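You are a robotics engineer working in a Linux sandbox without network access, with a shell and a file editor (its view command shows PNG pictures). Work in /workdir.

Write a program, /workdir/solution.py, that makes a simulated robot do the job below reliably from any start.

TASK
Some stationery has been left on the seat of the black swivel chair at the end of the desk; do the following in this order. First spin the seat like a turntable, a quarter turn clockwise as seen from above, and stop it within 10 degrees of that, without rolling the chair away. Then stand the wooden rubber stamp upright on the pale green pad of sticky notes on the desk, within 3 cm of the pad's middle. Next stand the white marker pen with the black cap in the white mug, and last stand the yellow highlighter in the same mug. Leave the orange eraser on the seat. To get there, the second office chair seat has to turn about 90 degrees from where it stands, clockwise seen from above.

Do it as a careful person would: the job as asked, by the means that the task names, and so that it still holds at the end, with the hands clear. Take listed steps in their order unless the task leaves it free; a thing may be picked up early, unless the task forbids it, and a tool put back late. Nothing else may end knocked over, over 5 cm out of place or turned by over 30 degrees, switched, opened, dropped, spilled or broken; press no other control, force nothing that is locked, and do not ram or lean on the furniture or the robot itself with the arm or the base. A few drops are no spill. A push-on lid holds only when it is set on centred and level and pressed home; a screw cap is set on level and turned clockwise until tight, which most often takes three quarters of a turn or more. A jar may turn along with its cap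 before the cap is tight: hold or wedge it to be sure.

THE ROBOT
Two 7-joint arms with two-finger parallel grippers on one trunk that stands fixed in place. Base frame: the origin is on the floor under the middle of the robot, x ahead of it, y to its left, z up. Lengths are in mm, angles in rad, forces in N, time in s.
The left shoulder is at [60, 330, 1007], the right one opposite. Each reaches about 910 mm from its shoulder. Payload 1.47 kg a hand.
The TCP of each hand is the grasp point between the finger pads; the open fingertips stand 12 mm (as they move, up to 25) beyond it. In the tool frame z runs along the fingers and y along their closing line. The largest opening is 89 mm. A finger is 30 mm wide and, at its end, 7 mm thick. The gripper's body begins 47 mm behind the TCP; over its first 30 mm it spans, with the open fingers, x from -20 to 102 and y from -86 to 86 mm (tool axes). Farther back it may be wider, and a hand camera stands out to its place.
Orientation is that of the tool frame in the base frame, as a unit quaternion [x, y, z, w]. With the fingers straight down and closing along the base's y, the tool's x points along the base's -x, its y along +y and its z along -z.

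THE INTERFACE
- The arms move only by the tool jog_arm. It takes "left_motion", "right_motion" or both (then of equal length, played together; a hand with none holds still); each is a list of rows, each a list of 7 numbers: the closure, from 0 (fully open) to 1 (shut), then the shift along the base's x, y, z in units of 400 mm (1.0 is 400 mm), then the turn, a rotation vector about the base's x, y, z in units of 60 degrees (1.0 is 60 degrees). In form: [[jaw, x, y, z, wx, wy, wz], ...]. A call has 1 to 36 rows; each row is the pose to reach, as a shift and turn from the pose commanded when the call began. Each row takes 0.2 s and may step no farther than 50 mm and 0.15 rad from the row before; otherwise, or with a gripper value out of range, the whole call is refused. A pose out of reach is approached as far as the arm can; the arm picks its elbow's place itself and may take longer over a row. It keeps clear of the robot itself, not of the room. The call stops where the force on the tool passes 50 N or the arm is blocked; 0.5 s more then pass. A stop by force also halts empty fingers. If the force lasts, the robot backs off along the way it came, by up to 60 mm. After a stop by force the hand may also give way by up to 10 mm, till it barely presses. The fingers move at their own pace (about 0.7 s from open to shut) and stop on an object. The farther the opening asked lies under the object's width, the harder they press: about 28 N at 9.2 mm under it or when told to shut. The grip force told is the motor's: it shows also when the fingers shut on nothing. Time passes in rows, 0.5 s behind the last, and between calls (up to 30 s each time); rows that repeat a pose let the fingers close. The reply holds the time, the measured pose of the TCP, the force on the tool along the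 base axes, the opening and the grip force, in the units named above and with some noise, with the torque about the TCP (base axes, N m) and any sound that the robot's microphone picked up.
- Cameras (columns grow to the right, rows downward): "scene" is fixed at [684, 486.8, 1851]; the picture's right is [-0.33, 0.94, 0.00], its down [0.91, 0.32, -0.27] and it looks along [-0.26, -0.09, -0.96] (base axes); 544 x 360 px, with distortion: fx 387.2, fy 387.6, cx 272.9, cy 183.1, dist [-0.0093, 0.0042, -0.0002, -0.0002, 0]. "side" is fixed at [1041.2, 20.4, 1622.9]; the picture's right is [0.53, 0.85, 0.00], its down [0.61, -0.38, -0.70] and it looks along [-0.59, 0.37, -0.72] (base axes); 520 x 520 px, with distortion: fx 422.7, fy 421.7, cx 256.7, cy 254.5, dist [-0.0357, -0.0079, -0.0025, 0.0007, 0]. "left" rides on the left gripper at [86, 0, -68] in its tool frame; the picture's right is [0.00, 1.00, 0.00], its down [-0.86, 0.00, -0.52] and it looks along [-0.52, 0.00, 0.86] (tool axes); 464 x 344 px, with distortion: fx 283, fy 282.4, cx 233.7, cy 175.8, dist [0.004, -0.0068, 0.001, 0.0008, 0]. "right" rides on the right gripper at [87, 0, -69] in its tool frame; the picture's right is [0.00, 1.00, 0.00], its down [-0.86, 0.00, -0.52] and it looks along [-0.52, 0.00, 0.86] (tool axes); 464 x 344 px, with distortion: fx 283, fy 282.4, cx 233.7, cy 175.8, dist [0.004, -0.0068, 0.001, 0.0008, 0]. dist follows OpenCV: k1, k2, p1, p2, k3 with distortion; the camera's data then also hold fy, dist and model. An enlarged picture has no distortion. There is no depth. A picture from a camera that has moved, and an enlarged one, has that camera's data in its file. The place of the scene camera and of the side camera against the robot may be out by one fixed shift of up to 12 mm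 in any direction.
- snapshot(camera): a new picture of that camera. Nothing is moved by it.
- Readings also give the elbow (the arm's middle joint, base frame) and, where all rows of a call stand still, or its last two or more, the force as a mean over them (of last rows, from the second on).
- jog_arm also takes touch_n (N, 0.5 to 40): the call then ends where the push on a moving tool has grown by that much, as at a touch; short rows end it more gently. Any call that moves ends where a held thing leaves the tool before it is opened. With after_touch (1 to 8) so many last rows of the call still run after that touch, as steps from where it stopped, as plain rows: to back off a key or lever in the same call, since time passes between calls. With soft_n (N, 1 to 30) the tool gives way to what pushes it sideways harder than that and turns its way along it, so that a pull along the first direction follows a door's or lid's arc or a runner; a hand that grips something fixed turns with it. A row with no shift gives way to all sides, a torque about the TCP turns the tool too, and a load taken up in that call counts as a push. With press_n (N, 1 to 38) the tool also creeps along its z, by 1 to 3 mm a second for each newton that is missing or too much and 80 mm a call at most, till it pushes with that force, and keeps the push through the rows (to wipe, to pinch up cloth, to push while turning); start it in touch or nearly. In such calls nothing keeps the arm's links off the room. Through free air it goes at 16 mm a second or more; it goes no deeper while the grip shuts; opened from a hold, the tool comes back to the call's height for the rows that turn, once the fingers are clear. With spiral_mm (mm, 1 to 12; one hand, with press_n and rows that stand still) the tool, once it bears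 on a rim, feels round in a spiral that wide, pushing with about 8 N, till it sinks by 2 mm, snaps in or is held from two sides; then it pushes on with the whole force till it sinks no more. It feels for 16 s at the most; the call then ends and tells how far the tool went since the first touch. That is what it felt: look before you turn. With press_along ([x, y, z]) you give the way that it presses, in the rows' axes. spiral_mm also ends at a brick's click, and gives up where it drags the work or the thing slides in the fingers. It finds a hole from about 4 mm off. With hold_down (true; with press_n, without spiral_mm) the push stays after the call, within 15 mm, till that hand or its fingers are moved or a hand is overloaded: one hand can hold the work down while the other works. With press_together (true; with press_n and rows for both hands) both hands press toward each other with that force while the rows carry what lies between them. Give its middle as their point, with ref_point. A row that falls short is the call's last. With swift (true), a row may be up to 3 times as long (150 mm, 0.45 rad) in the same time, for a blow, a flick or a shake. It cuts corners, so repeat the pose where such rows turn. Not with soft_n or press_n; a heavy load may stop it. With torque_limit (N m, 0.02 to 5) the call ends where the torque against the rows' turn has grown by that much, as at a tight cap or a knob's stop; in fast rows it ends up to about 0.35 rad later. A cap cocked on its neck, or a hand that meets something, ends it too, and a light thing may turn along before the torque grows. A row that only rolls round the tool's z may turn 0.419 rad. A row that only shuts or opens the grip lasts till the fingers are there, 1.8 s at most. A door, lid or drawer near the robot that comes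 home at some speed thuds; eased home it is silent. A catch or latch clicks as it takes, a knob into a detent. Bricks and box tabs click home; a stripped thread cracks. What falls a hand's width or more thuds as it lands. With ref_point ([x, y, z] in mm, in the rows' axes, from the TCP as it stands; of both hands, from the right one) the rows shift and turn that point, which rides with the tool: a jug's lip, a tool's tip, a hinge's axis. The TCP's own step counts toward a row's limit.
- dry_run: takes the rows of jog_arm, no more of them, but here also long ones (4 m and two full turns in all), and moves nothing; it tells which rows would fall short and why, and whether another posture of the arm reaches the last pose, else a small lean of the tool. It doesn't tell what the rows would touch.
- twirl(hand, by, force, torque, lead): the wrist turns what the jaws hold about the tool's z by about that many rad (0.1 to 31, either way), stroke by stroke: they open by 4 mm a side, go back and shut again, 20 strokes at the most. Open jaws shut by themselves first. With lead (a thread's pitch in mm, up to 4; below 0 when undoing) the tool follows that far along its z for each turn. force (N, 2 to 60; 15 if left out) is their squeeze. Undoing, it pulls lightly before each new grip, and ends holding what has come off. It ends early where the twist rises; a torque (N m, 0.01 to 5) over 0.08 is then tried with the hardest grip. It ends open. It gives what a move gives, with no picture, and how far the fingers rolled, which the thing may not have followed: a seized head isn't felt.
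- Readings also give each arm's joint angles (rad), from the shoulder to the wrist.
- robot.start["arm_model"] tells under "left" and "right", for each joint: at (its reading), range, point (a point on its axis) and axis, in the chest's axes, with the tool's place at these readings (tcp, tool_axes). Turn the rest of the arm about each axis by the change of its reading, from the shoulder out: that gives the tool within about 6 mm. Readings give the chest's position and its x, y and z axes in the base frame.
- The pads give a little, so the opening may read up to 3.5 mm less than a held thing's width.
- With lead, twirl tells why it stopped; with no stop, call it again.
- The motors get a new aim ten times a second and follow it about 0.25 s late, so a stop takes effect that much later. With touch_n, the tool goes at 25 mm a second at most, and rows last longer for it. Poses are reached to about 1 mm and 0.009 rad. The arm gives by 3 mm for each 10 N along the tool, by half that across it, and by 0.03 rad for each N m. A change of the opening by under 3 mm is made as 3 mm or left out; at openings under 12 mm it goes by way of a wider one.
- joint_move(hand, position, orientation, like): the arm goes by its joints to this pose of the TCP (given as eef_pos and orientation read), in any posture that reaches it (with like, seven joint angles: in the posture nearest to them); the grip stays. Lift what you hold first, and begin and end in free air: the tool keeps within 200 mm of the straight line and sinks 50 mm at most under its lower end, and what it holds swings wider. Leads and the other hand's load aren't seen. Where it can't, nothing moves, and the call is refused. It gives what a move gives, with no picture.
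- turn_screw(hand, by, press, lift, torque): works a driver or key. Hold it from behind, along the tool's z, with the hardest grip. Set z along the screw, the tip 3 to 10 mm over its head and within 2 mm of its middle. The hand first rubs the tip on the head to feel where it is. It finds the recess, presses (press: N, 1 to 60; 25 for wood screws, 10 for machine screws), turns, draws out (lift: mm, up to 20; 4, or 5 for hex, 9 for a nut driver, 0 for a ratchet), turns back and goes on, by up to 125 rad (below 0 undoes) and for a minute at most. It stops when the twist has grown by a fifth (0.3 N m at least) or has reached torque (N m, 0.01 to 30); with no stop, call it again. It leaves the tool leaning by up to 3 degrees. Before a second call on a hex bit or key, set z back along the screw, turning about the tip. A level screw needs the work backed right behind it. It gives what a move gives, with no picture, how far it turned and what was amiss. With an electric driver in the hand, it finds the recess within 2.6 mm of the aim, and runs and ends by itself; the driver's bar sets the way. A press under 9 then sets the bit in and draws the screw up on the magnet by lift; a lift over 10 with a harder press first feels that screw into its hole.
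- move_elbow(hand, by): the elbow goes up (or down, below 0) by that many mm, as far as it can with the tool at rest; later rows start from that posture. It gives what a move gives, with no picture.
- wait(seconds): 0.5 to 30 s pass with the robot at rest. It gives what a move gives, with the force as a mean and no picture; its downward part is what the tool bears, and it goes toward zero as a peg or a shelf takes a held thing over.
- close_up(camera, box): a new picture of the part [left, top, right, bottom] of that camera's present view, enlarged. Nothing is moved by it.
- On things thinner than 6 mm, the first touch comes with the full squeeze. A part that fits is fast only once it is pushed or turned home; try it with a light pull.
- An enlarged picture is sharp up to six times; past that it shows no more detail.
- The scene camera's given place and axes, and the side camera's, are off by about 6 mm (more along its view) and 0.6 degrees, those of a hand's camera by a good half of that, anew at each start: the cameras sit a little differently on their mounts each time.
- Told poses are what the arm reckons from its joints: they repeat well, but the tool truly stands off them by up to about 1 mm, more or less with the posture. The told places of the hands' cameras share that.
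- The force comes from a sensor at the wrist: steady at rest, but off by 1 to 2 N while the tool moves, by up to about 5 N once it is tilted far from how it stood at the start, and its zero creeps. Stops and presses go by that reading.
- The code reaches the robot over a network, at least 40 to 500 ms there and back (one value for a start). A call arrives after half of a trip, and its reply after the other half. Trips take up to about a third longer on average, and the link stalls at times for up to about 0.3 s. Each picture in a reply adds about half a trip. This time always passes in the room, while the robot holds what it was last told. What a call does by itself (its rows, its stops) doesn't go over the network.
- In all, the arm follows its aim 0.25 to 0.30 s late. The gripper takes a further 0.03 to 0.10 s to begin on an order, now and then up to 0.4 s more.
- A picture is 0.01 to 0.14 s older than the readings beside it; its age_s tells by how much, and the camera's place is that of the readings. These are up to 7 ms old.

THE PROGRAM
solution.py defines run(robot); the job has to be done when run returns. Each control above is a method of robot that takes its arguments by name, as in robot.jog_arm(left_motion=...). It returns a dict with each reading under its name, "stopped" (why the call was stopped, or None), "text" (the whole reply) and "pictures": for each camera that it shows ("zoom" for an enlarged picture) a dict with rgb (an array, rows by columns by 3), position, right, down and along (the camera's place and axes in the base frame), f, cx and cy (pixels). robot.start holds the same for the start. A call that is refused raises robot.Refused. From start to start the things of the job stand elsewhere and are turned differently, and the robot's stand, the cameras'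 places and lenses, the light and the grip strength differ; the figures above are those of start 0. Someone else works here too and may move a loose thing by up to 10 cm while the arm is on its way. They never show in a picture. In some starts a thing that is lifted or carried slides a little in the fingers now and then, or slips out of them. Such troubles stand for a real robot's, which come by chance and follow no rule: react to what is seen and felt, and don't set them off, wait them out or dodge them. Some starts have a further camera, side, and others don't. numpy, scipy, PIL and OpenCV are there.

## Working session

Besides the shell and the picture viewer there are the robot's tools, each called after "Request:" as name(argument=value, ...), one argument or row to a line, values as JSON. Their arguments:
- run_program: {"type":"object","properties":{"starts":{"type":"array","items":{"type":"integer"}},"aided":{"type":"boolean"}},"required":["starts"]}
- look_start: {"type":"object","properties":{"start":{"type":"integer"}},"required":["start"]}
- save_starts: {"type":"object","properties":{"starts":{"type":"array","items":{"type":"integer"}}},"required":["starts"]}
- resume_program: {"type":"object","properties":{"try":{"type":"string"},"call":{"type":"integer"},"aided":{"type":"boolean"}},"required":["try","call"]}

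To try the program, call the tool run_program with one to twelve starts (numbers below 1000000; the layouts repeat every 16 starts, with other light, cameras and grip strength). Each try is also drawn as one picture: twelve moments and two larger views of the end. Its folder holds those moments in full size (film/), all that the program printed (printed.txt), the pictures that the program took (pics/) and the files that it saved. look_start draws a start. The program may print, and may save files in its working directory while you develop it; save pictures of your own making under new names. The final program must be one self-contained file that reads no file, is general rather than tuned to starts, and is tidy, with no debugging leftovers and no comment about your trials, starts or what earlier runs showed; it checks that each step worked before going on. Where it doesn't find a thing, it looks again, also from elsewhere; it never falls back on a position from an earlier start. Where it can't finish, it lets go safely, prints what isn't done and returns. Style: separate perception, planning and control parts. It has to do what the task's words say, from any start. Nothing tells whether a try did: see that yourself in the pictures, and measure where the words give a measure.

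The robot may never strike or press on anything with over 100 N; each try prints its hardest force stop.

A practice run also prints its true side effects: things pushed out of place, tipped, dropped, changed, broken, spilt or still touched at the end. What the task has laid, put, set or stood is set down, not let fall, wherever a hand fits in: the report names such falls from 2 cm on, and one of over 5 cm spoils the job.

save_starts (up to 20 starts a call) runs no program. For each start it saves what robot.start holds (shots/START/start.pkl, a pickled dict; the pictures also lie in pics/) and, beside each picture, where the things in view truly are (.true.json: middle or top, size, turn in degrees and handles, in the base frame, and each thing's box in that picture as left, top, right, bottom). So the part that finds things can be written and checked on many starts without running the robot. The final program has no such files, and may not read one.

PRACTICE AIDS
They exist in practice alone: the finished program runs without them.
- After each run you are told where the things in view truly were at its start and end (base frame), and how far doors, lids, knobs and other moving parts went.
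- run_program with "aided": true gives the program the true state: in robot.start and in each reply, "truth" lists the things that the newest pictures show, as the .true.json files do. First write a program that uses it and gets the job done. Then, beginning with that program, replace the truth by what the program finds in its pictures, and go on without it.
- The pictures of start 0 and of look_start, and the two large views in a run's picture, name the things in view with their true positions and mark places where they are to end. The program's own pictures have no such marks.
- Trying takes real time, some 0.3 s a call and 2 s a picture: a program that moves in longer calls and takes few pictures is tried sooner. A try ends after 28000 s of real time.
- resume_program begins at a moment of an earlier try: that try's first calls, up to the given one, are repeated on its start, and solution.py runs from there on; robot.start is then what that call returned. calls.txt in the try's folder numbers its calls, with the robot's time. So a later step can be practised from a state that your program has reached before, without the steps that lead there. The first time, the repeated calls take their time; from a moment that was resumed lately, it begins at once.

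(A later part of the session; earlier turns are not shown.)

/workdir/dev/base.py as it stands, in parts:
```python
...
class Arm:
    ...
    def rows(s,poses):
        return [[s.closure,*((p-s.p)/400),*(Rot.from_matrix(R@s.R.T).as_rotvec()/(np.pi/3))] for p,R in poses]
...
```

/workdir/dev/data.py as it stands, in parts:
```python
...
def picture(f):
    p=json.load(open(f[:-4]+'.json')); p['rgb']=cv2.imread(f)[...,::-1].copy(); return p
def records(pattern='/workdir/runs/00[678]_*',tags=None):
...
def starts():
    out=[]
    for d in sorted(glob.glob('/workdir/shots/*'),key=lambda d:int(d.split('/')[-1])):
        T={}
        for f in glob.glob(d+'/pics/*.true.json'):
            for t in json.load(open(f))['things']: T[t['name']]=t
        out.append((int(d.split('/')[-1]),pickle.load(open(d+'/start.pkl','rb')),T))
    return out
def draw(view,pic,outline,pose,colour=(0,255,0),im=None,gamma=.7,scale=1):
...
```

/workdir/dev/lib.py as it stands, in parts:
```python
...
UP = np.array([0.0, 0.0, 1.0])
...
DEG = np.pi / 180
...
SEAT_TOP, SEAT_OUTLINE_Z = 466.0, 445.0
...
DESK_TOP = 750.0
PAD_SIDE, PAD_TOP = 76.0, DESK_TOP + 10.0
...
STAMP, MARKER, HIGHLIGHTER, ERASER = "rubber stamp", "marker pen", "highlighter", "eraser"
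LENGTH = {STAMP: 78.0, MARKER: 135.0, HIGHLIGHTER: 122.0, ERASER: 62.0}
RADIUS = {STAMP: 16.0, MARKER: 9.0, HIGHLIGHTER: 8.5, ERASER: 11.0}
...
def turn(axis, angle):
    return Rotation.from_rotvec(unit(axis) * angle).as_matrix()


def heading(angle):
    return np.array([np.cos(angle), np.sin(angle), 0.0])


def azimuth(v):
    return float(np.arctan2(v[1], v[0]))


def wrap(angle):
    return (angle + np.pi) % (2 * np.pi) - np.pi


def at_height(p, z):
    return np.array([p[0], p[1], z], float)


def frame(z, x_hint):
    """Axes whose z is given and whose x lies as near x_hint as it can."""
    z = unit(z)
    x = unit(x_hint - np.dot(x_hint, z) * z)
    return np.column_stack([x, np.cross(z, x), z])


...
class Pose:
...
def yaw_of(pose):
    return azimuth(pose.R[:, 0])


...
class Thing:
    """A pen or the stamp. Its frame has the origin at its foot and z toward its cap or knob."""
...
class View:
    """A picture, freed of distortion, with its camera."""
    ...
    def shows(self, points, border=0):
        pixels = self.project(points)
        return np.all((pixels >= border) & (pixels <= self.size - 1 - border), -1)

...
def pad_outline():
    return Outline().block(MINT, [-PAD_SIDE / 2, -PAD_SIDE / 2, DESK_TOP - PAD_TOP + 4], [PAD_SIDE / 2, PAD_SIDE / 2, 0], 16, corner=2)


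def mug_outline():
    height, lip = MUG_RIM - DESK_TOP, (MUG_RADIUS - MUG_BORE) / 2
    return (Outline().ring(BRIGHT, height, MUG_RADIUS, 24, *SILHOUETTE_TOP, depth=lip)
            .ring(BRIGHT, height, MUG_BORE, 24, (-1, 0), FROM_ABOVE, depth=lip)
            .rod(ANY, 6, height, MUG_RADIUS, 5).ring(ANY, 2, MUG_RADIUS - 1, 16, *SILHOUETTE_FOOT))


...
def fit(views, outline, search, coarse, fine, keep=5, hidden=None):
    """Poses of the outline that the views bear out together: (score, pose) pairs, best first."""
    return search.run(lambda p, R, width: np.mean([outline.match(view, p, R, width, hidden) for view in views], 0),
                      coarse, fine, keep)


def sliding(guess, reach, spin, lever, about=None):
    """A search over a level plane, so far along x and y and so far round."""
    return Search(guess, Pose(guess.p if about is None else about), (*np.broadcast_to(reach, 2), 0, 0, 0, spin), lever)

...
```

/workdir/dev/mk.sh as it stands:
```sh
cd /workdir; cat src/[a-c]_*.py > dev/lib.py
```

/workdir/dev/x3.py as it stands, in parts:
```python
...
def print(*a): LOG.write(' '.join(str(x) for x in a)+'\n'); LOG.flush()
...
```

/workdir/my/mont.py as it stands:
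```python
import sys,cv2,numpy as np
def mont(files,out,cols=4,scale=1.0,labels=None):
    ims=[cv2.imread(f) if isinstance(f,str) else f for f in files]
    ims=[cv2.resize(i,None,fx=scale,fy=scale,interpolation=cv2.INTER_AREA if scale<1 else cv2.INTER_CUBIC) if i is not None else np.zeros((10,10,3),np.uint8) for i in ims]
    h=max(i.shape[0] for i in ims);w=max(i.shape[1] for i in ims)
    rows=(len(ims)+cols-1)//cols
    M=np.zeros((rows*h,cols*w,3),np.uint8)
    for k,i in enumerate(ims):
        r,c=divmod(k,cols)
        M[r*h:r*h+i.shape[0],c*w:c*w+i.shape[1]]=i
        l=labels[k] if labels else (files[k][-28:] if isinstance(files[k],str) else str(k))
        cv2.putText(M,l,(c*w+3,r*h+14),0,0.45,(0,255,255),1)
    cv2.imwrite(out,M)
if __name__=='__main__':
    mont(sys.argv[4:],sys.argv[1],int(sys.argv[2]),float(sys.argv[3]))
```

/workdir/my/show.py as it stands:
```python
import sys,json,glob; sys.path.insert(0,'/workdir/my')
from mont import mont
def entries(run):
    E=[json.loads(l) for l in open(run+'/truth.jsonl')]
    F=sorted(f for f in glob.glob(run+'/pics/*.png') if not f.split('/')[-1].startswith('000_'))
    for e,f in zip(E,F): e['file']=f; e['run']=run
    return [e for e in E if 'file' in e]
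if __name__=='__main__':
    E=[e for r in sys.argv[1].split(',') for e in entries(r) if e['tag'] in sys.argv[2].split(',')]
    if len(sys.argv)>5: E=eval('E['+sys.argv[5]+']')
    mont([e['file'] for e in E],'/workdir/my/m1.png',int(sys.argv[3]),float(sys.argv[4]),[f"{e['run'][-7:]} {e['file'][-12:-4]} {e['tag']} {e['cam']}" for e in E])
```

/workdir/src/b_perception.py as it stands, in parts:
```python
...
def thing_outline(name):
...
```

```bash
cd /workdir/dev; cat > t14.py <<'EOF'
from lib import *
from data import *
import time,sys
def cases():
    for s,d,T in starts():
        for k in ('right','scene'): yield f'{s}:{k}',d['pictures'][k],T
    for e in records(tags=('target','over'))[::3]:
        if e['cam']=='right': yield e['id']+e['tag'],picture(e['file']),e['T']
what=sys.argv[1]; rows=[]; ims=[]; lab=[]; t0=time.time()
for name,p,T in cases():
    v=View(p)
    if what=='pad':
        tr=at_height(T['sticky notes']['centre'],PAD_TOP); o=pad_outline(); F=fit([v],o,sliding(Pose(np.array([550,-200,PAD_TOP])),(300,350),np.pi/4,40),9,2.5)
    else:
        tr=at_height(np.array(T['mug']['centre'])-19*heading(T['mug']['yaw']*DEG),DESK_TOP); o=mug_outline(); F=fit([v],o,sliding(Pose(np.array([550,-200,DESK_TOP])),(300,350),0,40),4,1.5,keep=10)
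    sc,c=F[0]; err=np.linalg.norm(c.p-tr); alt=max([f[0] for f in F if np.linalg.norm(f[1].p-tr)>45]+[0])
    rows.append((name,sc,alt,err,v.shows(tr,10)))
    if (err>(40 if 'scene' in name else 12) or sc-alt<.1) and v.shows(tr,10): ims.append(draw(v,p,o,c)); lab.append('%s %.2f alt %.2f err %.0f'%(name,sc,alt,err))
print(len(rows),(time.time()-t0)/len(rows))
for key in ('right','scene','target','over'):
    R=np.array([r[1:4] for r in rows if key in r[0][-7:] and r[4]]); print(key,len(R)); print(np.percentile(R,[0,10,50,90,100],axis=0).T)
print(len(ims)); 
if ims: mont(ims[:12],'../my/m1.png',4,.85,lab)
EOF
python3 t14.py pad; cp ../my/m1.png ../my/m2.png; python3 t14.py mug
```

```text
154 0.31966813353749063
right 32
[[ 0.59  0.79  0.84  0.87  0.9 ]
 [ 0.27  0.29  0.42  0.53  0.58]
 [ 0.2   1.81  4.99  8.86 15.64]]
scene 32
[[ 0.77  0.82  0.84  0.86  0.88]
 [ 0.    0.    0.29  0.41  0.5 ]
 [ 3.13  6.44 13.01 23.88 25.58]]
target 31
[[  0.36   0.56   0.84   0.89   0.91]
 [  0.     0.     0.39   0.47   0.5 ]
 [  0.34   1.47   4.49  13.03 442.06]]
over 29
[[  0.4    0.6    0.76   0.86   0.89]
 [  0.     0.     0.39   0.46   0.48]
 [  0.16   1.24   4.62   9.37 176.79]]
9
154 0.3776357669334907
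right 32
[[ 0.52  0.61  0.67  0.73  0.8 ]
 [ 0.28  0.29  0.34  0.39  0.44]
 [ 0.39  1.96  4.7  10.11 15.93]]
scene 32
[[ 0.57  0.58  0.67  0.7   0.71]
 [ 0.27  0.29  0.33  0.37  0.43]
 [ 1.73  5.51 14.17 23.17 25.49]]
target 44
[[  0.28   0.46   0.62   0.68   0.72]
 [  0.18   0.24   0.28   0.33   0.35]
 [  0.26   1.73   3.96   9.55 274.49]]
over 40
[[  0.23   0.33   0.6    0.68   0.71]
 [  0.23   0.25   0.29   0.35   0.38]
 [  0.16   1.57   4.2   79.5  231.61]]
13
```

View /workdir/my/m1.png

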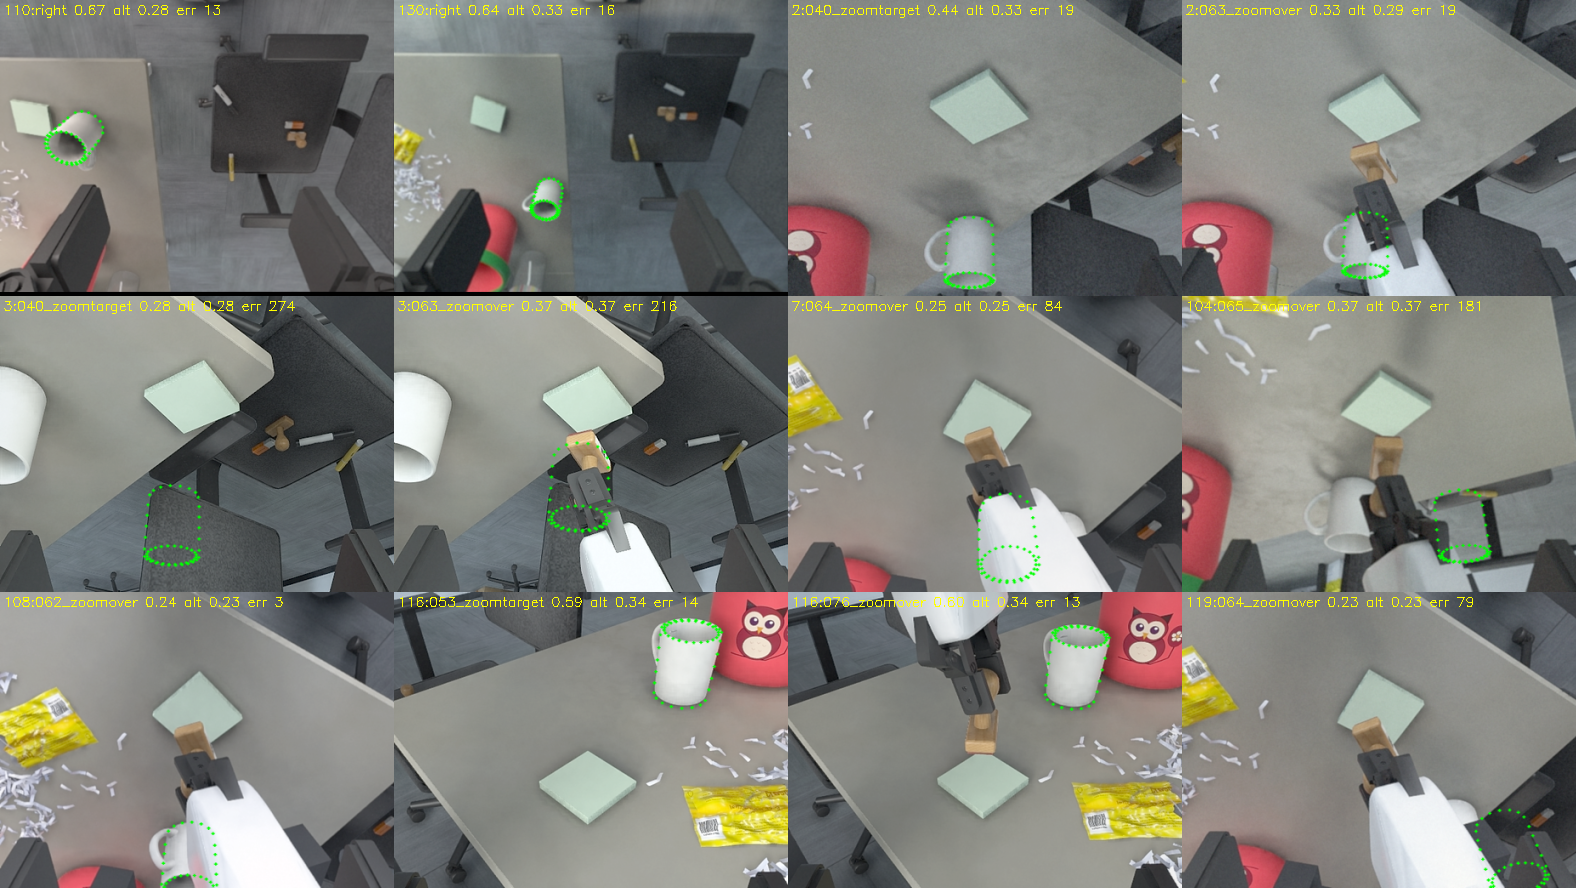

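```bash
cd /workdir; cat >> src/b_perception.py <<'EOF'


def resting(name, place, yaw, lying=True):
    """A thing whose middle lies over the place, which is on its support."""
    if not lying:
        return Thing(name, Pose(place, turn(UP, yaw)), place[2])
    height = {STAMP: 15.0, ERASER: 9.0}.get(name, RADIUS[name])
    axes = frame(heading(yaw), heading(yaw + np.pi / 2) if name == STAMP else UP)
    return Thing(name, Pose(place + height * UP - axes[:, 2] * LENGTH[name] / 2, axes), place[2])
EOF
sh dev/mk.sh; cd dev; cat > t15.py <<'EOF'
from lib import *
from data import *
import time,sys
name={'s':STAMP,'m':MARKER,'h':HIGHLIGHTER,'e':ERASER}[sys.argv[1]]; o=thing_outline(name)
rows=[]; ims=[]; lab=[]; t0=time.time()
for e in records(tags=sys.argv[2].split(','))[::int(sys.argv[3])]:
    if e['cam']!='left' or name not in e['T']: continue
    t=e['T'][name]; tr=np.array(t['centre']); p=picture(e['file']); v=View(p); there=tr[2]<510 and name in e['seen']
    pv=e['T']['second office chair seat']['pivot']
    if e['tag']=='survey': g=resting(name,at_height(pv,SEAT_TOP),0,name!=STAMP); reach=250
    else:
        if not there or np.linalg.norm((tr-e['state']['left_eef_pos'])[:2])>70: continue
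        g=resting(name,at_height(tr+[20,-30,0],SEAT_TOP),0,name!=STAMP); reach=100
    F=fit([v],o,sliding(g.pose,reach,np.pi/2 if name==STAMP else np.pi,{STAMP:25,ERASER:25}.get(name,45),g.middle),8,2,keep=6)
    sc,c=F[0]; mid=lambda c: Thing(name,c).middle; err=np.linalg.norm((mid(c)-tr)[:2]); alt=max([f[0] for f in F if np.linalg.norm(mid(f[1])-tr)>60]+[0])
    da=abs(wrap(azimuth(c.R[:,2])-t['yaw']*DEG))/DEG if name!=STAMP else abs(wrap(2*(yaw_of(c)-t['yaw']*DEG)))/2/DEG
    if name==ERASER: da=180-da
    rows.append((e['tag']+'z'*e['zoom']+' absent'*(not there),sc,alt,err,da))
    if there and (err>12 or sc-alt<.15 or da>20) or (not there and sc>.35): ims.append(draw(v,p,o,c)); lab.append('%s %.2f alt %.2f err %.0f %.0f'%(e['id'],sc,alt,err,da))
print(name,len(rows),(time.time()-t0)/len(rows))
for key in sorted({r[0] for r in rows}):
    R=np.array([r[1:] for r in rows if r[0]==key]); print(key,len(R),*np.percentile(R,[0,50,90,100],axis=0).T[:1 if 'abs' in key else 4])
print(len(ims)); 
if ims: mont(ims[:12],f'../my/m_{sys.argv[1]}.png',4,.85,lab)
EOF
(python3 t15.py s survey,hover,near 1 >o1; python3 t15.py e survey 3 >>o1; python3 t15.py h survey,hover,near 3 >>o1) & python3 t15.py m survey,hover,near 1; wait; cat o1
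```

```text
marker pen 222 0.68615743813214
hover 26 [0.81 0.86 0.93 0.94] [0.   0.44 0.58 0.71] [ 1.07  4.11  7.93 11.84] [0.09 0.81 1.22 1.45]
hoverz 26 [0.8  0.85 0.91 0.95] [0.   0.37 0.57 0.7 ] [ 1.01  3.72  7.38 11.77] [0.05 0.51 1.23 1.98]
near 26 [0.74 0.82 0.86 0.91] [0.   0.43 0.53 0.71] [ 0.47  5.76 12.7  50.91] [  0.04   0.58   1.51 179.83]
survey 48 [0.81 0.89 0.93 0.94] [0.   0.88 0.93 0.94] [  1.51 157.06 280.45 349.53] [  0.09  23.39 132.63 161.03]
survey absent 24 [0.55 0.87 0.93 0.94]
surveyz 48 [0.83 0.9  0.94 0.95] [0.   0.89 0.94 0.95] [  1.17 156.59 280.88 349.55] [  0.1   24.47 138.13 161.08]
surveyz absent 24 [0.55 0.87 0.94 0.95]
139
rubber stamp 207 0.3653651700503584
hover 21 [0.55 0.61 0.64 0.68] [0. 0. 0. 0.] [1.25 3.77 5.56 8.02] [0.03 0.87 1.85 2.1 ]
hoverz 21 [0.57 0.62 0.67 0.7 ] [0. 0. 0. 0.] [1.13 3.4  5.79 8.15] [0.   0.56 1.47 2.39]
near 21 [0.49 0.59 0.62 0.65] [0. 0. 0. 0.] [1.36 3.29 5.48 8.88] [0.26 1.43 2.59 3.82]
survey 21 [0.45 0.6  0.66 0.68] [0.   0.   0.   0.32] [0.47 5.13 7.48 9.83] [ 0.02  1.91  4.87 21.09]
survey absent 51 [0.2  0.26 0.31 0.37]
surveyz 21 [0.44 0.6  0.65 0.67] [0.   0.   0.   0.32] [0.65 4.68 7.   9.84] [ 0.12  1.25  4.2  19.88]
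surveyz absent 51 [0.17 0.24 0.29 0.34]
3
eraser 48 0.4289085865020752
survey 24 [0.5  0.57 0.58 0.61] [0. 0. 0. 0.] [ 1.03  9.1  17.58 32.62] [  0.09 169.88 179.62 180.  ]
surveyz 24 [0.46 0.57 0.6  0.63] [0. 0. 0. 0.] [ 2.08  8.65 19.7  24.54] [  0.32 175.45 179.82 179.96]
48
highlighter 72 0.6633451614114974
hover 8 [0.79 0.85 0.86 0.87] [0. 0. 0. 0.] [2.87 3.49 4.73 4.96] [0.01 0.62 1.05 1.18]
hoverz 15 [0.76 0.86 0.89 0.89] [0. 0. 0. 0.] [ 1.44  3.8   9.1  17.73] [  0.03   0.44   0.85 179.59]
near 1 [0.62 0.62 0.62 0.62] [0. 0. 0. 0.] [2.14 2.14 2.14 2.14] [0.31 0.31 0.31 0.31]
survey 24 [0.38 0.72 0.79 0.81] [0.  0.  0.  0.3] [ 1.02  5.51 14.6  18.15] [  0.03   1.26 179.36 179.89]
surveyz 24 [0.38 0.75 0.82 0.82] [0.   0.   0.   0.33] [ 0.61  6.77 16.23 17.92] [  0.02   1.01 179.25 179.85]
19
```

```bash
cd /workdir && wc -l src/* dev/* && cat src/a_common.py src/b_perception.py
```

```text
   155 src/a_common.py
   256 src/b_perception.py
   422 src/c_planning.py
   115 src/d_control.py
    86 dev/base.py
    38 dev/data.py
   833 dev/lib.py
     1 dev/mk.sh
    20 dev/o1
    19 dev/rect.py
     5 dev/spy.py
    10 dev/t1.py
    14 dev/t10.py
    13 dev/t11.py
    11 dev/t12.py
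    28 dev/t13.py
    23 dev/t14.py
    24 dev/t15.py
    31 dev/t2.py
    28 dev/t3.py
    31 dev/t4.py
    15 dev/t5.py
    35 dev/t6.py
     9 dev/t7.py
    27 dev/t8.py
    11 dev/t9.py
    30 dev/x1.py
    36 dev/x2.py
   138 dev/x3.py
    24 dev/x4.py
  2488 total
"""Spin the chair's seat a quarter turn, then move the stamp to the pad and the pens to the mug.

Parts: shapes and geometry, perception, planning, control, and the job itself.
Lengths are in mm, angles in rad, forces in N, all in the robot's base frame.
"""
import itertools
from dataclasses import dataclass, field

import cv2
import numpy as np
from scipy.spatial import cKDTree
from scipy.spatial.transform import Rotation

# ======================================================================================
# Shapes and geometry
# ======================================================================================

UP = np.array([0.0, 0.0, 1.0])
EAST, NORTH = np.array([1.0, 0.0, 0.0]), np.array([0.0, 1.0, 0.0])
DEG = np.pi / 180

# The chair in its own frame: origin on the floor under the swivel, y toward the backrest.
SEAT_TOP, SEAT_OUTLINE_Z = 466.0, 445.0
SEAT_HALF_WIDTH, SEAT_FRONT, SEAT_REAR = 230.0, -230.0, 203.0
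ARMREST_IN, ARMREST_OUT, ARMREST_FRONT, ARMREST_REAR = 250.0, 312.0, -128.0, 96.0
ARMREST_TOP, ARMREST_UNDER = 667.0, 638.0
POST_IN, POST_OUT, POST_HALF_WIDTH = 268.0, 287.0, 18.0
SPINE_HALF_WIDTH, SPINE_FRONT, SPINE_REAR = 33.0, 238.0, 250.0
BACK_HALF_WIDTH, BACK_HALF_THICKNESS, BACK_BULGE = 210.0, 23.0, 20.0
BACK_FOOT, BACK_HEAD = np.array([0.0, 225.0, 588.0]), np.array([0.0, 263.0, 997.0])
BACK_HEIGHT = float(np.linalg.norm(BACK_HEAD - BACK_FOOT))

DESK_TOP = 750.0
PAD_SIDE, PAD_TOP = 76.0, DESK_TOP + 10.0
MUG_RADIUS, MUG_BORE, MUG_HANDLE_REACH = 39.0, 35.0, 78.0
MUG_FLOOR, MUG_RIM = DESK_TOP + 7.0, DESK_TOP + 95.0
BIN_RADIUS, BIN_RIM = 118.0, DESK_TOP + 190.0

STAMP, MARKER, HIGHLIGHTER, ERASER = "rubber stamp", "marker pen", "highlighter", "eraser"
LENGTH = {STAMP: 78.0, MARKER: 135.0, HIGHLIGHTER: 122.0, ERASER: 62.0}
RADIUS = {STAMP: 16.0, MARKER: 9.0, HIGHLIGHTER: 8.5, ERASER: 11.0}
MARKER_BODY = (7.0, 86.0)  # its white part, from the foot
STAMP_BLOCK = np.array([62.0, 28.0, 20.0])
STAMP_KNOB_Z = LENGTH[STAMP] - RADIUS[STAMP]

FULL_OPENING = 89.0


class Trouble(Exception):
    """A step could not be carried out as planned."""


def unit(v):
    v = np.asarray(v, float)
    return v / np.maximum(np.linalg.norm(v, axis=-1, keepdims=True), 1e-9)


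def turn(axis, angle):
    return Rotation.from_rotvec(unit(axis) * angle).as_matrix()


def heading(angle):
    return np.array([np.cos(angle), np.sin(angle), 0.0])


def azimuth(v):
    return float(np.arctan2(v[1], v[0]))


def wrap(angle):
    return (angle + np.pi) % (2 * np.pi) - np.pi


def at_height(p, z):
    return np.array([p[0], p[1], z], float)


def frame(z, x_hint):
    """Axes whose z is given and whose x lies as near x_hint as it can."""
    z = unit(z)
    x = unit(x_hint - np.dot(x_hint, z) * z)
    return np.column_stack([x, np.cross(z, x), z])


@dataclass
class Pose:
    p: np.ndarray
    R: np.ndarray = field(default_factory=lambda: np.eye(3))

    def __matmul__(self, other):
        return Pose(self.p + self.R @ other.p, self.R @ other.R)

    def inverse(self):
        return Pose(-self.R.T @ self.p, self.R.T)

    def apply(self, points):
        return np.asarray(points, float) @ self.R.T + self.p

    def shifted(self, by):
        return Pose(self.p + by, self.R)

    def turned(self, axis, angle, about):
        R = turn(axis, angle)
        return Pose(about + R @ (self.p - about), R @ self.R)

    def angle_to(self, other):
        return float(Rotation.from_matrix(other.R @ self.R.T).magnitude())

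    def toward(self, other, share):
        twist = Rotation.from_matrix(other.R @ self.R.T).as_rotvec()
        return Pose(self.p + share * (other.p - self.p),
                    Rotation.from_rotvec(share * twist).as_matrix() @ self.R)


def chair_pose(x, y, yaw):
    return Pose(np.array([x, y, 0.0]), turn(UP, yaw))


def backrest_pose():
    return Pose(BACK_FOOT, frame(BACK_HEAD - BACK_FOOT, EAST))


def yaw_of(pose):
    return azimuth(pose.R[:, 0])


@dataclass
class Thing:
    """A pen or the stamp. Its frame has the origin at its foot and z toward its cap or knob."""
    name: str
    pose: Pose
    support: float = SEAT_TOP

    @property
    def axis(self):
        return self.pose.R[:, 2]

    @property
    def middle(self):
        return self.pose.p + self.axis * LENGTH[self.name] / 2

    @property
    def upright(self):
        return self.axis[2] > np.cos(15 * DEG)

    def balls(self):
        """Rows of x, y, z, radius that cover it."""
        if self.name == STAMP:
            local = [[x, 0, 11, 15] for x in (-19, 0, 19)] + [[0, 0, 34, 11], [0, 0, STAMP_KNOB_Z, 16]]
        else:
            radius = RADIUS[self.name]
            local = [[0, 0, z, radius] for z in np.linspace(6, LENGTH[self.name] - 6, 12)]
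        local = np.array(local, float)
        return np.column_stack([self.pose.apply(local[:, :3]), local[:, 3]])


# ======================================================================================
# Perception
# ======================================================================================

def ramp(x, low, high):
    return np.clip((x - low) / (high - low), 0, 1)


# Tones, from a pixel's log brightness and its log ratios of red to green and green to blue.
# An edge of a thing shows as a step of about 1 or more in its tone. ANY is a step either way.
DARK, BRIGHT, ANY, YELLOW, WOOD, ORANGE, MINT, GREEN = range(8)
TONES = {
    DARK: lambda light, rg, gb: -3 * light,
    BRIGHT: lambda light, rg, gb: 3 * light - 3 * np.maximum(np.abs(rg) + np.abs(gb) - 0.25, 0),
    ANY: lambda light, rg, gb: 3 * light,
    YELLOW: lambda light, rg, gb: 2.5 * ramp(gb - 1.5 * rg, 0.12, 0.5) * ramp(rg, -0.13, -0.03),
    WOOD: lambda light, rg, gb: (2.5 * ramp(rg, 0.05, 0.2) * ramp(gb, 0.08, 0.25) * ramp(rg, 0.56, 0.44)
                                 * ramp(gb - 1.5 * rg, 0.35, 0.15)),
    ORANGE: lambda light, rg, gb: 2.5 * ramp(rg, 0.3, 0.5) * ramp(gb, 0.35, 0.6),
    MINT: lambda light, rg, gb: 1.5 * light - 12 * np.clip(rg, -0.22, 0.06) * ramp(gb, 0.45, 0.3),
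    GREEN: lambda light, rg, gb: 2.5 * ramp(-rg, 0.25, 0.5) * ramp(gb, 0.1, 0.3),
}


class View:
    """A picture, freed of distortion, with its camera."""

    def __init__(self, picture):
        self.place = np.array(picture["position"], float)
        self.axes = np.array([picture["right"], picture["down"], picture["along"]], float)
        self.focal = np.array([picture["f"], picture.get("fy", picture["f"])], float)
        self.centre = np.array([picture["cx"], picture["cy"]], float)
        rgb = np.asarray(picture["rgb"], np.float32)
        self.size = np.array(rgb.shape[1::-1])
        if picture.get("dist") is not None and np.any(picture["dist"]):
            K = np.array([[self.focal[0], 0, self.centre[0]], [0, self.focal[1], self.centre[1]], [0, 0, 1]])
            maps = cv2.initUndistortRectifyMap(K, np.array(picture["dist"], float), None, K, rgb.shape[1::-1], cv2.CV_32FC1)
            rgb = cv2.remap(rgb, *maps, cv2.INTER_LINEAR, borderMode=cv2.BORDER_REPLICATE)
        red, green, blue = np.log(cv2.GaussianBlur(rgb, (0, 0), 0.8) + 6).transpose(2, 0, 1)
        self.colour = (np.log(rgb.mean(2) + 6), red - green, green - blue)
        self._tones = {}

    def project(self, points):
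        local = (np.asarray(points, float) - self.place) @ self.axes.T
        return local[..., :2] / np.maximum(local[..., 2:], 1.0) * self.focal + self.centre

    def shows(self, points, border=0):
        pixels = self.project(points)
        return np.all((pixels >= border) & (pixels <= self.size - 1 - border), -1)

    def pixel_size(self, point):
        return float(np.linalg.norm(point - self.place) / self.focal[0])

    def sample(self, tone, pixels, blur):
        """The tone at rows of pixels, blurred by so many pixels."""
        key = tone, round(blur, 1)
        if key not in self._tones:
            self._tones[key] = cv2.GaussianBlur(TONES[tone](*self.colour).astype(np.float32), (0, 0), key[1])
        return cv2.remap(self._tones[key], np.ascontiguousarray(pixels, np.float32), None, cv2.INTER_LINEAR,
                         borderMode=cv2.BORDER_REPLICATE)


class Outline:
    """Short pieces of a thing's edges, in its own frame, each with the tone on its inner side.

    A piece runs along a step through a point, at a radius from it. It shows when just one of its
    two faces is turned to the camera.
    """

    def __init__(self):
        self.pieces = []

    def _add(self, tone, point, step, out, faces, radius=0.0, depth=99.0):
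        self.pieces.append(np.concatenate([point, step, out, *faces, [radius, depth, tone]]))
        return self

    def line(self, tone, a, b, out, faces, count, weight=1.0):
        a, b = np.array(a, float), np.array(b, float)
        for share in (np.arange(count) + 0.5) / count:
            self._add(tone, a + share * (b - a), weight * (b - a) / count, out, faces)
        return self

    def block(self, tone, low, high, spacing, corner=0.0, weight=1.0, within=Pose(np.zeros(3))):
        """The silhouette of a box whose edges stop short of its rounded corners."""
        bounds, axes = np.array([low, high], float), within.R.T
        for along, first, second in itertools.product(range(3), (0, 1), (0, 1)):
            i, j = (along + 1) % 3, (along + 2) % 3
            ends = bounds + [[corner], [-corner]]
            ends[:, i], ends[:, j] = bounds[first, i], bounds[second, j]
            length = ends[1, along] - ends[0, along]
            if length > spacing / 3:
                faces = (2 * first - 1) * axes[i], (2 * second - 1) * axes[j]
                self.line(tone, *within.apply(ends), sum(faces), faces, int(np.ceil(length / spacing)), weight)
        return self

    def rod(self, tone, low, high, radius, count):
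        """The two sides of a round part along z."""
        for share, side in itertools.product((np.arange(count) + 0.5) / count, (-1, 1)):
            self._add(tone, (low + share * (high - low)) * UP, (high - low) / count * UP, side * ASKEW, (UP, -UP), radius)
        return self

    def ring(self, tone, z, radius, count, out, faces, depth=99.0):
        """A circle about z. Its outward direction and its faces are given as (radial, z) pairs."""
        for angle in np.arange(count) * 2 * np.pi / count:
            radial = heading(angle)
            self._add(tone, radius * radial + z * UP, np.cross(UP, radial) * 2 * np.pi * radius / count,
                      out[0] * radial + out[1] * UP, [r * radial + h * UP for r, h in faces], depth=depth)
        return self

    def ball(self, tone, centre, radius):
        for direction, side in itertools.product(itertools.product((1, 0, -1), repeat=3), (-1, 1)):
            if direction > (0, 0, 0):
                step = unit(direction)
                self._add(tone, centre, step * radius / 3, side * ASKEW, (step, -step), radius)
        return self

    def match(self, view, p, R, width, hidden=None):
        """How well the view bears the outline out at each pose, from -1 to 1.

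        Tones are compared at the given width on either side of the edges.
        """
        pieces = np.array(self.pieces, np.float32)
        point, step, out, first, second = (pieces[:, k:k + 3] for k in range(0, 15, 3))
        radius, depth, tones = pieces[:, 15:].T
        pixel = view.pixel_size(p.mean(0))
        width = max(width, 1.2 * pixel)
        eye = np.einsum("pji,pj->pi", R, view.place - p).astype(np.float32)
        rays = point - eye[:, None]
        normal = np.cross(step, rays)
        span = np.sqrt(np.einsum("pmi,pmi->pm", normal, normal)) + 1e-6
        normal *= (np.sign(np.einsum("pmi,mi->pm", normal, out)) / span)[..., None]
        weight = span * ((np.einsum("pmi,mi->pm", rays, first) < 0) ^ (np.einsum("pmi,mi->pm", rays, second) < 0))
        if hidden:
            weight *= ~hidden(view, point @ R.transpose(0, 2, 1) + p[:, None])
        to_camera = (view.axes @ R).transpose(0, 2, 1).astype(np.float32)
        rays, normal = rays @ to_camera, normal @ to_camera
        sides = []
        for offset in (radius - np.minimum(width, depth), radius + np.float32(width)):
            local = rays + offset[:, None] * normal
            sides.append(local[..., :2] / np.maximum(local[..., 2:], 1) * view.focal.astype(np.float32)
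                         + view.centre.astype(np.float32))
        contrast = np.zeros_like(span)
        for tone in np.unique(tones).astype(int):
            inner, outer = (view.sample(tone, side[:, tones == tone], 0.5 * width / pixel) for side in sides)
            contrast[:, tones == tone] = np.abs(inner - outer) if tone == ANY else inner - outer
        across, down = sides[1][..., 0], sides[1][..., 1]
        contrast *= (across > 0) & (down > 0) & (across < view.size[0] - 1) & (down < view.size[1] - 1)
        return (weight * contrast / np.sqrt(1 + contrast ** 2)).sum(1) / (weight.sum(1) + 1e-6)


ASKEW = unit([0.83, 0.51, 0.23])  # parallel to none of the outlines' steps
SILHOUETTE_TOP, SILHOUETTE_FOOT = ((1, 1), ((1, 0), (0, 1))), ((1, -1), ((1, 0), (0, -1)))
FROM_ABOVE, FROM_OUTSIDE = ((0, 1), (0, 0)), ((1, 0), (0, 0))


def chair_outline():
    shape = Outline().block(DARK, [-SEAT_HALF_WIDTH, SEAT_FRONT, SEAT_OUTLINE_Z - 1],
                            [SEAT_HALF_WIDTH, SEAT_REAR, SEAT_OUTLINE_Z], 70, corner=45)
    for side in (-1, 1):
        left, right = sorted([side * ARMREST_IN, side * ARMREST_OUT])
        shape.block(DARK, [left + 3, ARMREST_FRONT, ARMREST_UNDER], [right - 3, ARMREST_REAR, ARMREST_TOP - 3], 45, corner=12)
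        left, right = sorted([side * POST_IN, side * POST_OUT])
        shape.block(DARK, [left, -POST_HALF_WIDTH, 440], [right, POST_HALF_WIDTH, 610], 40, corner=30, weight=4)
    shape.block(DARK, [-SPINE_HALF_WIDTH, SPINE_FRONT, 420], [SPINE_HALF_WIDTH, SPINE_REAR, 580], 40, corner=30, weight=4)
    corner = np.array([BACK_HALF_WIDTH, BACK_HALF_THICKNESS, 0])
    return shape.block(DARK, -corner, corner + BACK_HEIGHT * UP, 110, corner=45, weight=0.5, within=backrest_pose())


def desk_outline():
    """The corner nearest the chair; the top stretches from there along x and against y."""
    return (Outline().line(BRIGHT, [10, 0, 0], [520, 0, 0], NORTH, (UP, 0 * UP), 14)
            .line(BRIGHT, [0, -10, 0], [0, -360, 0], -EAST, (UP, 0 * UP), 10))


def pad_outline():
    return Outline().block(MINT, [-PAD_SIDE / 2, -PAD_SIDE / 2, DESK_TOP - PAD_TOP + 4], [PAD_SIDE / 2, PAD_SIDE / 2, 0], 16, corner=2)


def mug_outline():
    height, lip = MUG_RIM - DESK_TOP, (MUG_RADIUS - MUG_BORE) / 2
    return (Outline().ring(BRIGHT, height, MUG_RADIUS, 24, *SILHOUETTE_TOP, depth=lip)
            .ring(BRIGHT, height, MUG_BORE, 24, (-1, 0), FROM_ABOVE, depth=lip)
            .rod(ANY, 6, height, MUG_RADIUS, 5).ring(ANY, 2, MUG_RADIUS - 1, 16, *SILHOUETTE_FOOT))


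def bin_outline():
    return (Outline().ring(GREEN, 0, BIN_RADIUS, 24, (1, 0), FROM_ABOVE, depth=10)
            .ring(GREEN, 0, BIN_RADIUS - 22, 24, (-1, 0), FROM_ABOVE, depth=10))


def thing_outline(name):
    length, radius, shape = LENGTH[name], RADIUS[name], Outline()
    if name == STAMP:
        shape.block(WOOD, STAMP_BLOCK * [-0.5, -0.5, 0.1], STAMP_BLOCK * [0.5, 0.5, 1], 13, corner=2)
        return shape.rod(WOOD, STAMP_BLOCK[2] + 4, STAMP_KNOB_Z - radius, 8, 2).ball(WOOD, STAMP_KNOB_Z * UP, radius)
    if name == ERASER:
        return shape.block(ORANGE, [-5, -radius, 0], [1, radius, 42], 12)
    if name == HIGHLIGHTER:
        return (shape.rod(YELLOW, 8, length - 3, radius, 9).ring(YELLOW, 8, radius, 8, (0, -1), FROM_OUTSIDE)
                .ring(YELLOW, length, radius - 1, 8, *SILHOUETTE_TOP))
    low, high = MARKER_BODY
    return (shape.rod(BRIGHT, low, high, radius, 7).ring(BRIGHT, low, radius, 8, (0, -1), FROM_OUTSIDE)
            .ring(BRIGHT, high, radius, 8, (0, 1), FROM_OUTSIDE).rod(ANY, high + 3, length - 3, radius, 4))


@dataclass
class Search:
    """Poses around a guess: shifted along, and turned about, the axes of a hub, within six limits.

    Steps are as fine as a width in mm; turns count by the lever.
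    """
    guess: Pose
    hub: Pose
    limits: tuple
    lever: float

    def poses(self, moves):
        turns = Rotation.from_rotvec(moves[:, 3:] @ self.hub.R.T / self.lever).as_matrix()
        return self.hub.p + moves[:, :3] @ self.hub.R.T + turns @ (self.guess.p - self.hub.p), turns @ self.guess.R

    def run(self, rate, coarse, fine, keep=5):
        """The best (score, pose) pairs under rate(places, axes, width), best first."""
        reach = np.array(self.limits, float) * np.repeat([1, self.lever], 3)
        grid = np.stack(np.meshgrid(*[np.linspace(-r, r, 1 + 2 * int(np.ceil(r / coarse))) for r in reach]), -1).reshape(-1, 6)
        scores = np.concatenate([rate(*self.poses(part), coarse) for part in np.array_split(grid, 1 + len(grid) // 2000)])
        rng, found = np.random.default_rng(0), []
        for _ in range(min(keep, len(grid))):
            best = grid[scores.argmax()]
            scores[np.abs(grid - best).max(1) < 2.5 * coarse] = -2
            for spread in np.geomspace(0.8 * coarse, 0.15 * fine, 7):
                moves = np.clip(best + spread * rng.normal(size=(120, 6)) * (reach > 0), -reach, reach)
                best = moves[np.argsort(-rate(*self.poses(moves), max(fine, spread)))[:8]].mean(0)
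            p, R = self.poses(best[None])
            found.append((float(rate(p, R, fine)[0]), Pose(p[0], R[0])))
        return sorted(found, key=lambda pair: -pair[0])


def fit(views, outline, search, coarse, fine, keep=5, hidden=None):
    """Poses of the outline that the views bear out together: (score, pose) pairs, best first."""
    return search.run(lambda p, R, width: np.mean([outline.match(view, p, R, width, hidden) for view in views], 0),
                      coarse, fine, keep)


def sliding(guess, reach, spin, lever, about=None):
    """A search over a level plane, so far along x and y and so far round."""
    return Search(guess, Pose(guess.p if about is None else about), (*np.broadcast_to(reach, 2), 0, 0, 0, spin), lever)


def resting(name, place, yaw, lying=True):
    """A thing whose middle lies over the place, which is on its support."""
    if not lying:
        return Thing(name, Pose(place, turn(UP, yaw)), place[2])
    height = {STAMP: 15.0, ERASER: 9.0}.get(name, RADIUS[name])
    axes = frame(heading(yaw), heading(yaw + np.pi / 2) if name == STAMP else UP)
    return Thing(name, Pose(place + height * UP - axes[:, 2] * LENGTH[name] / 2, axes), place[2])
```

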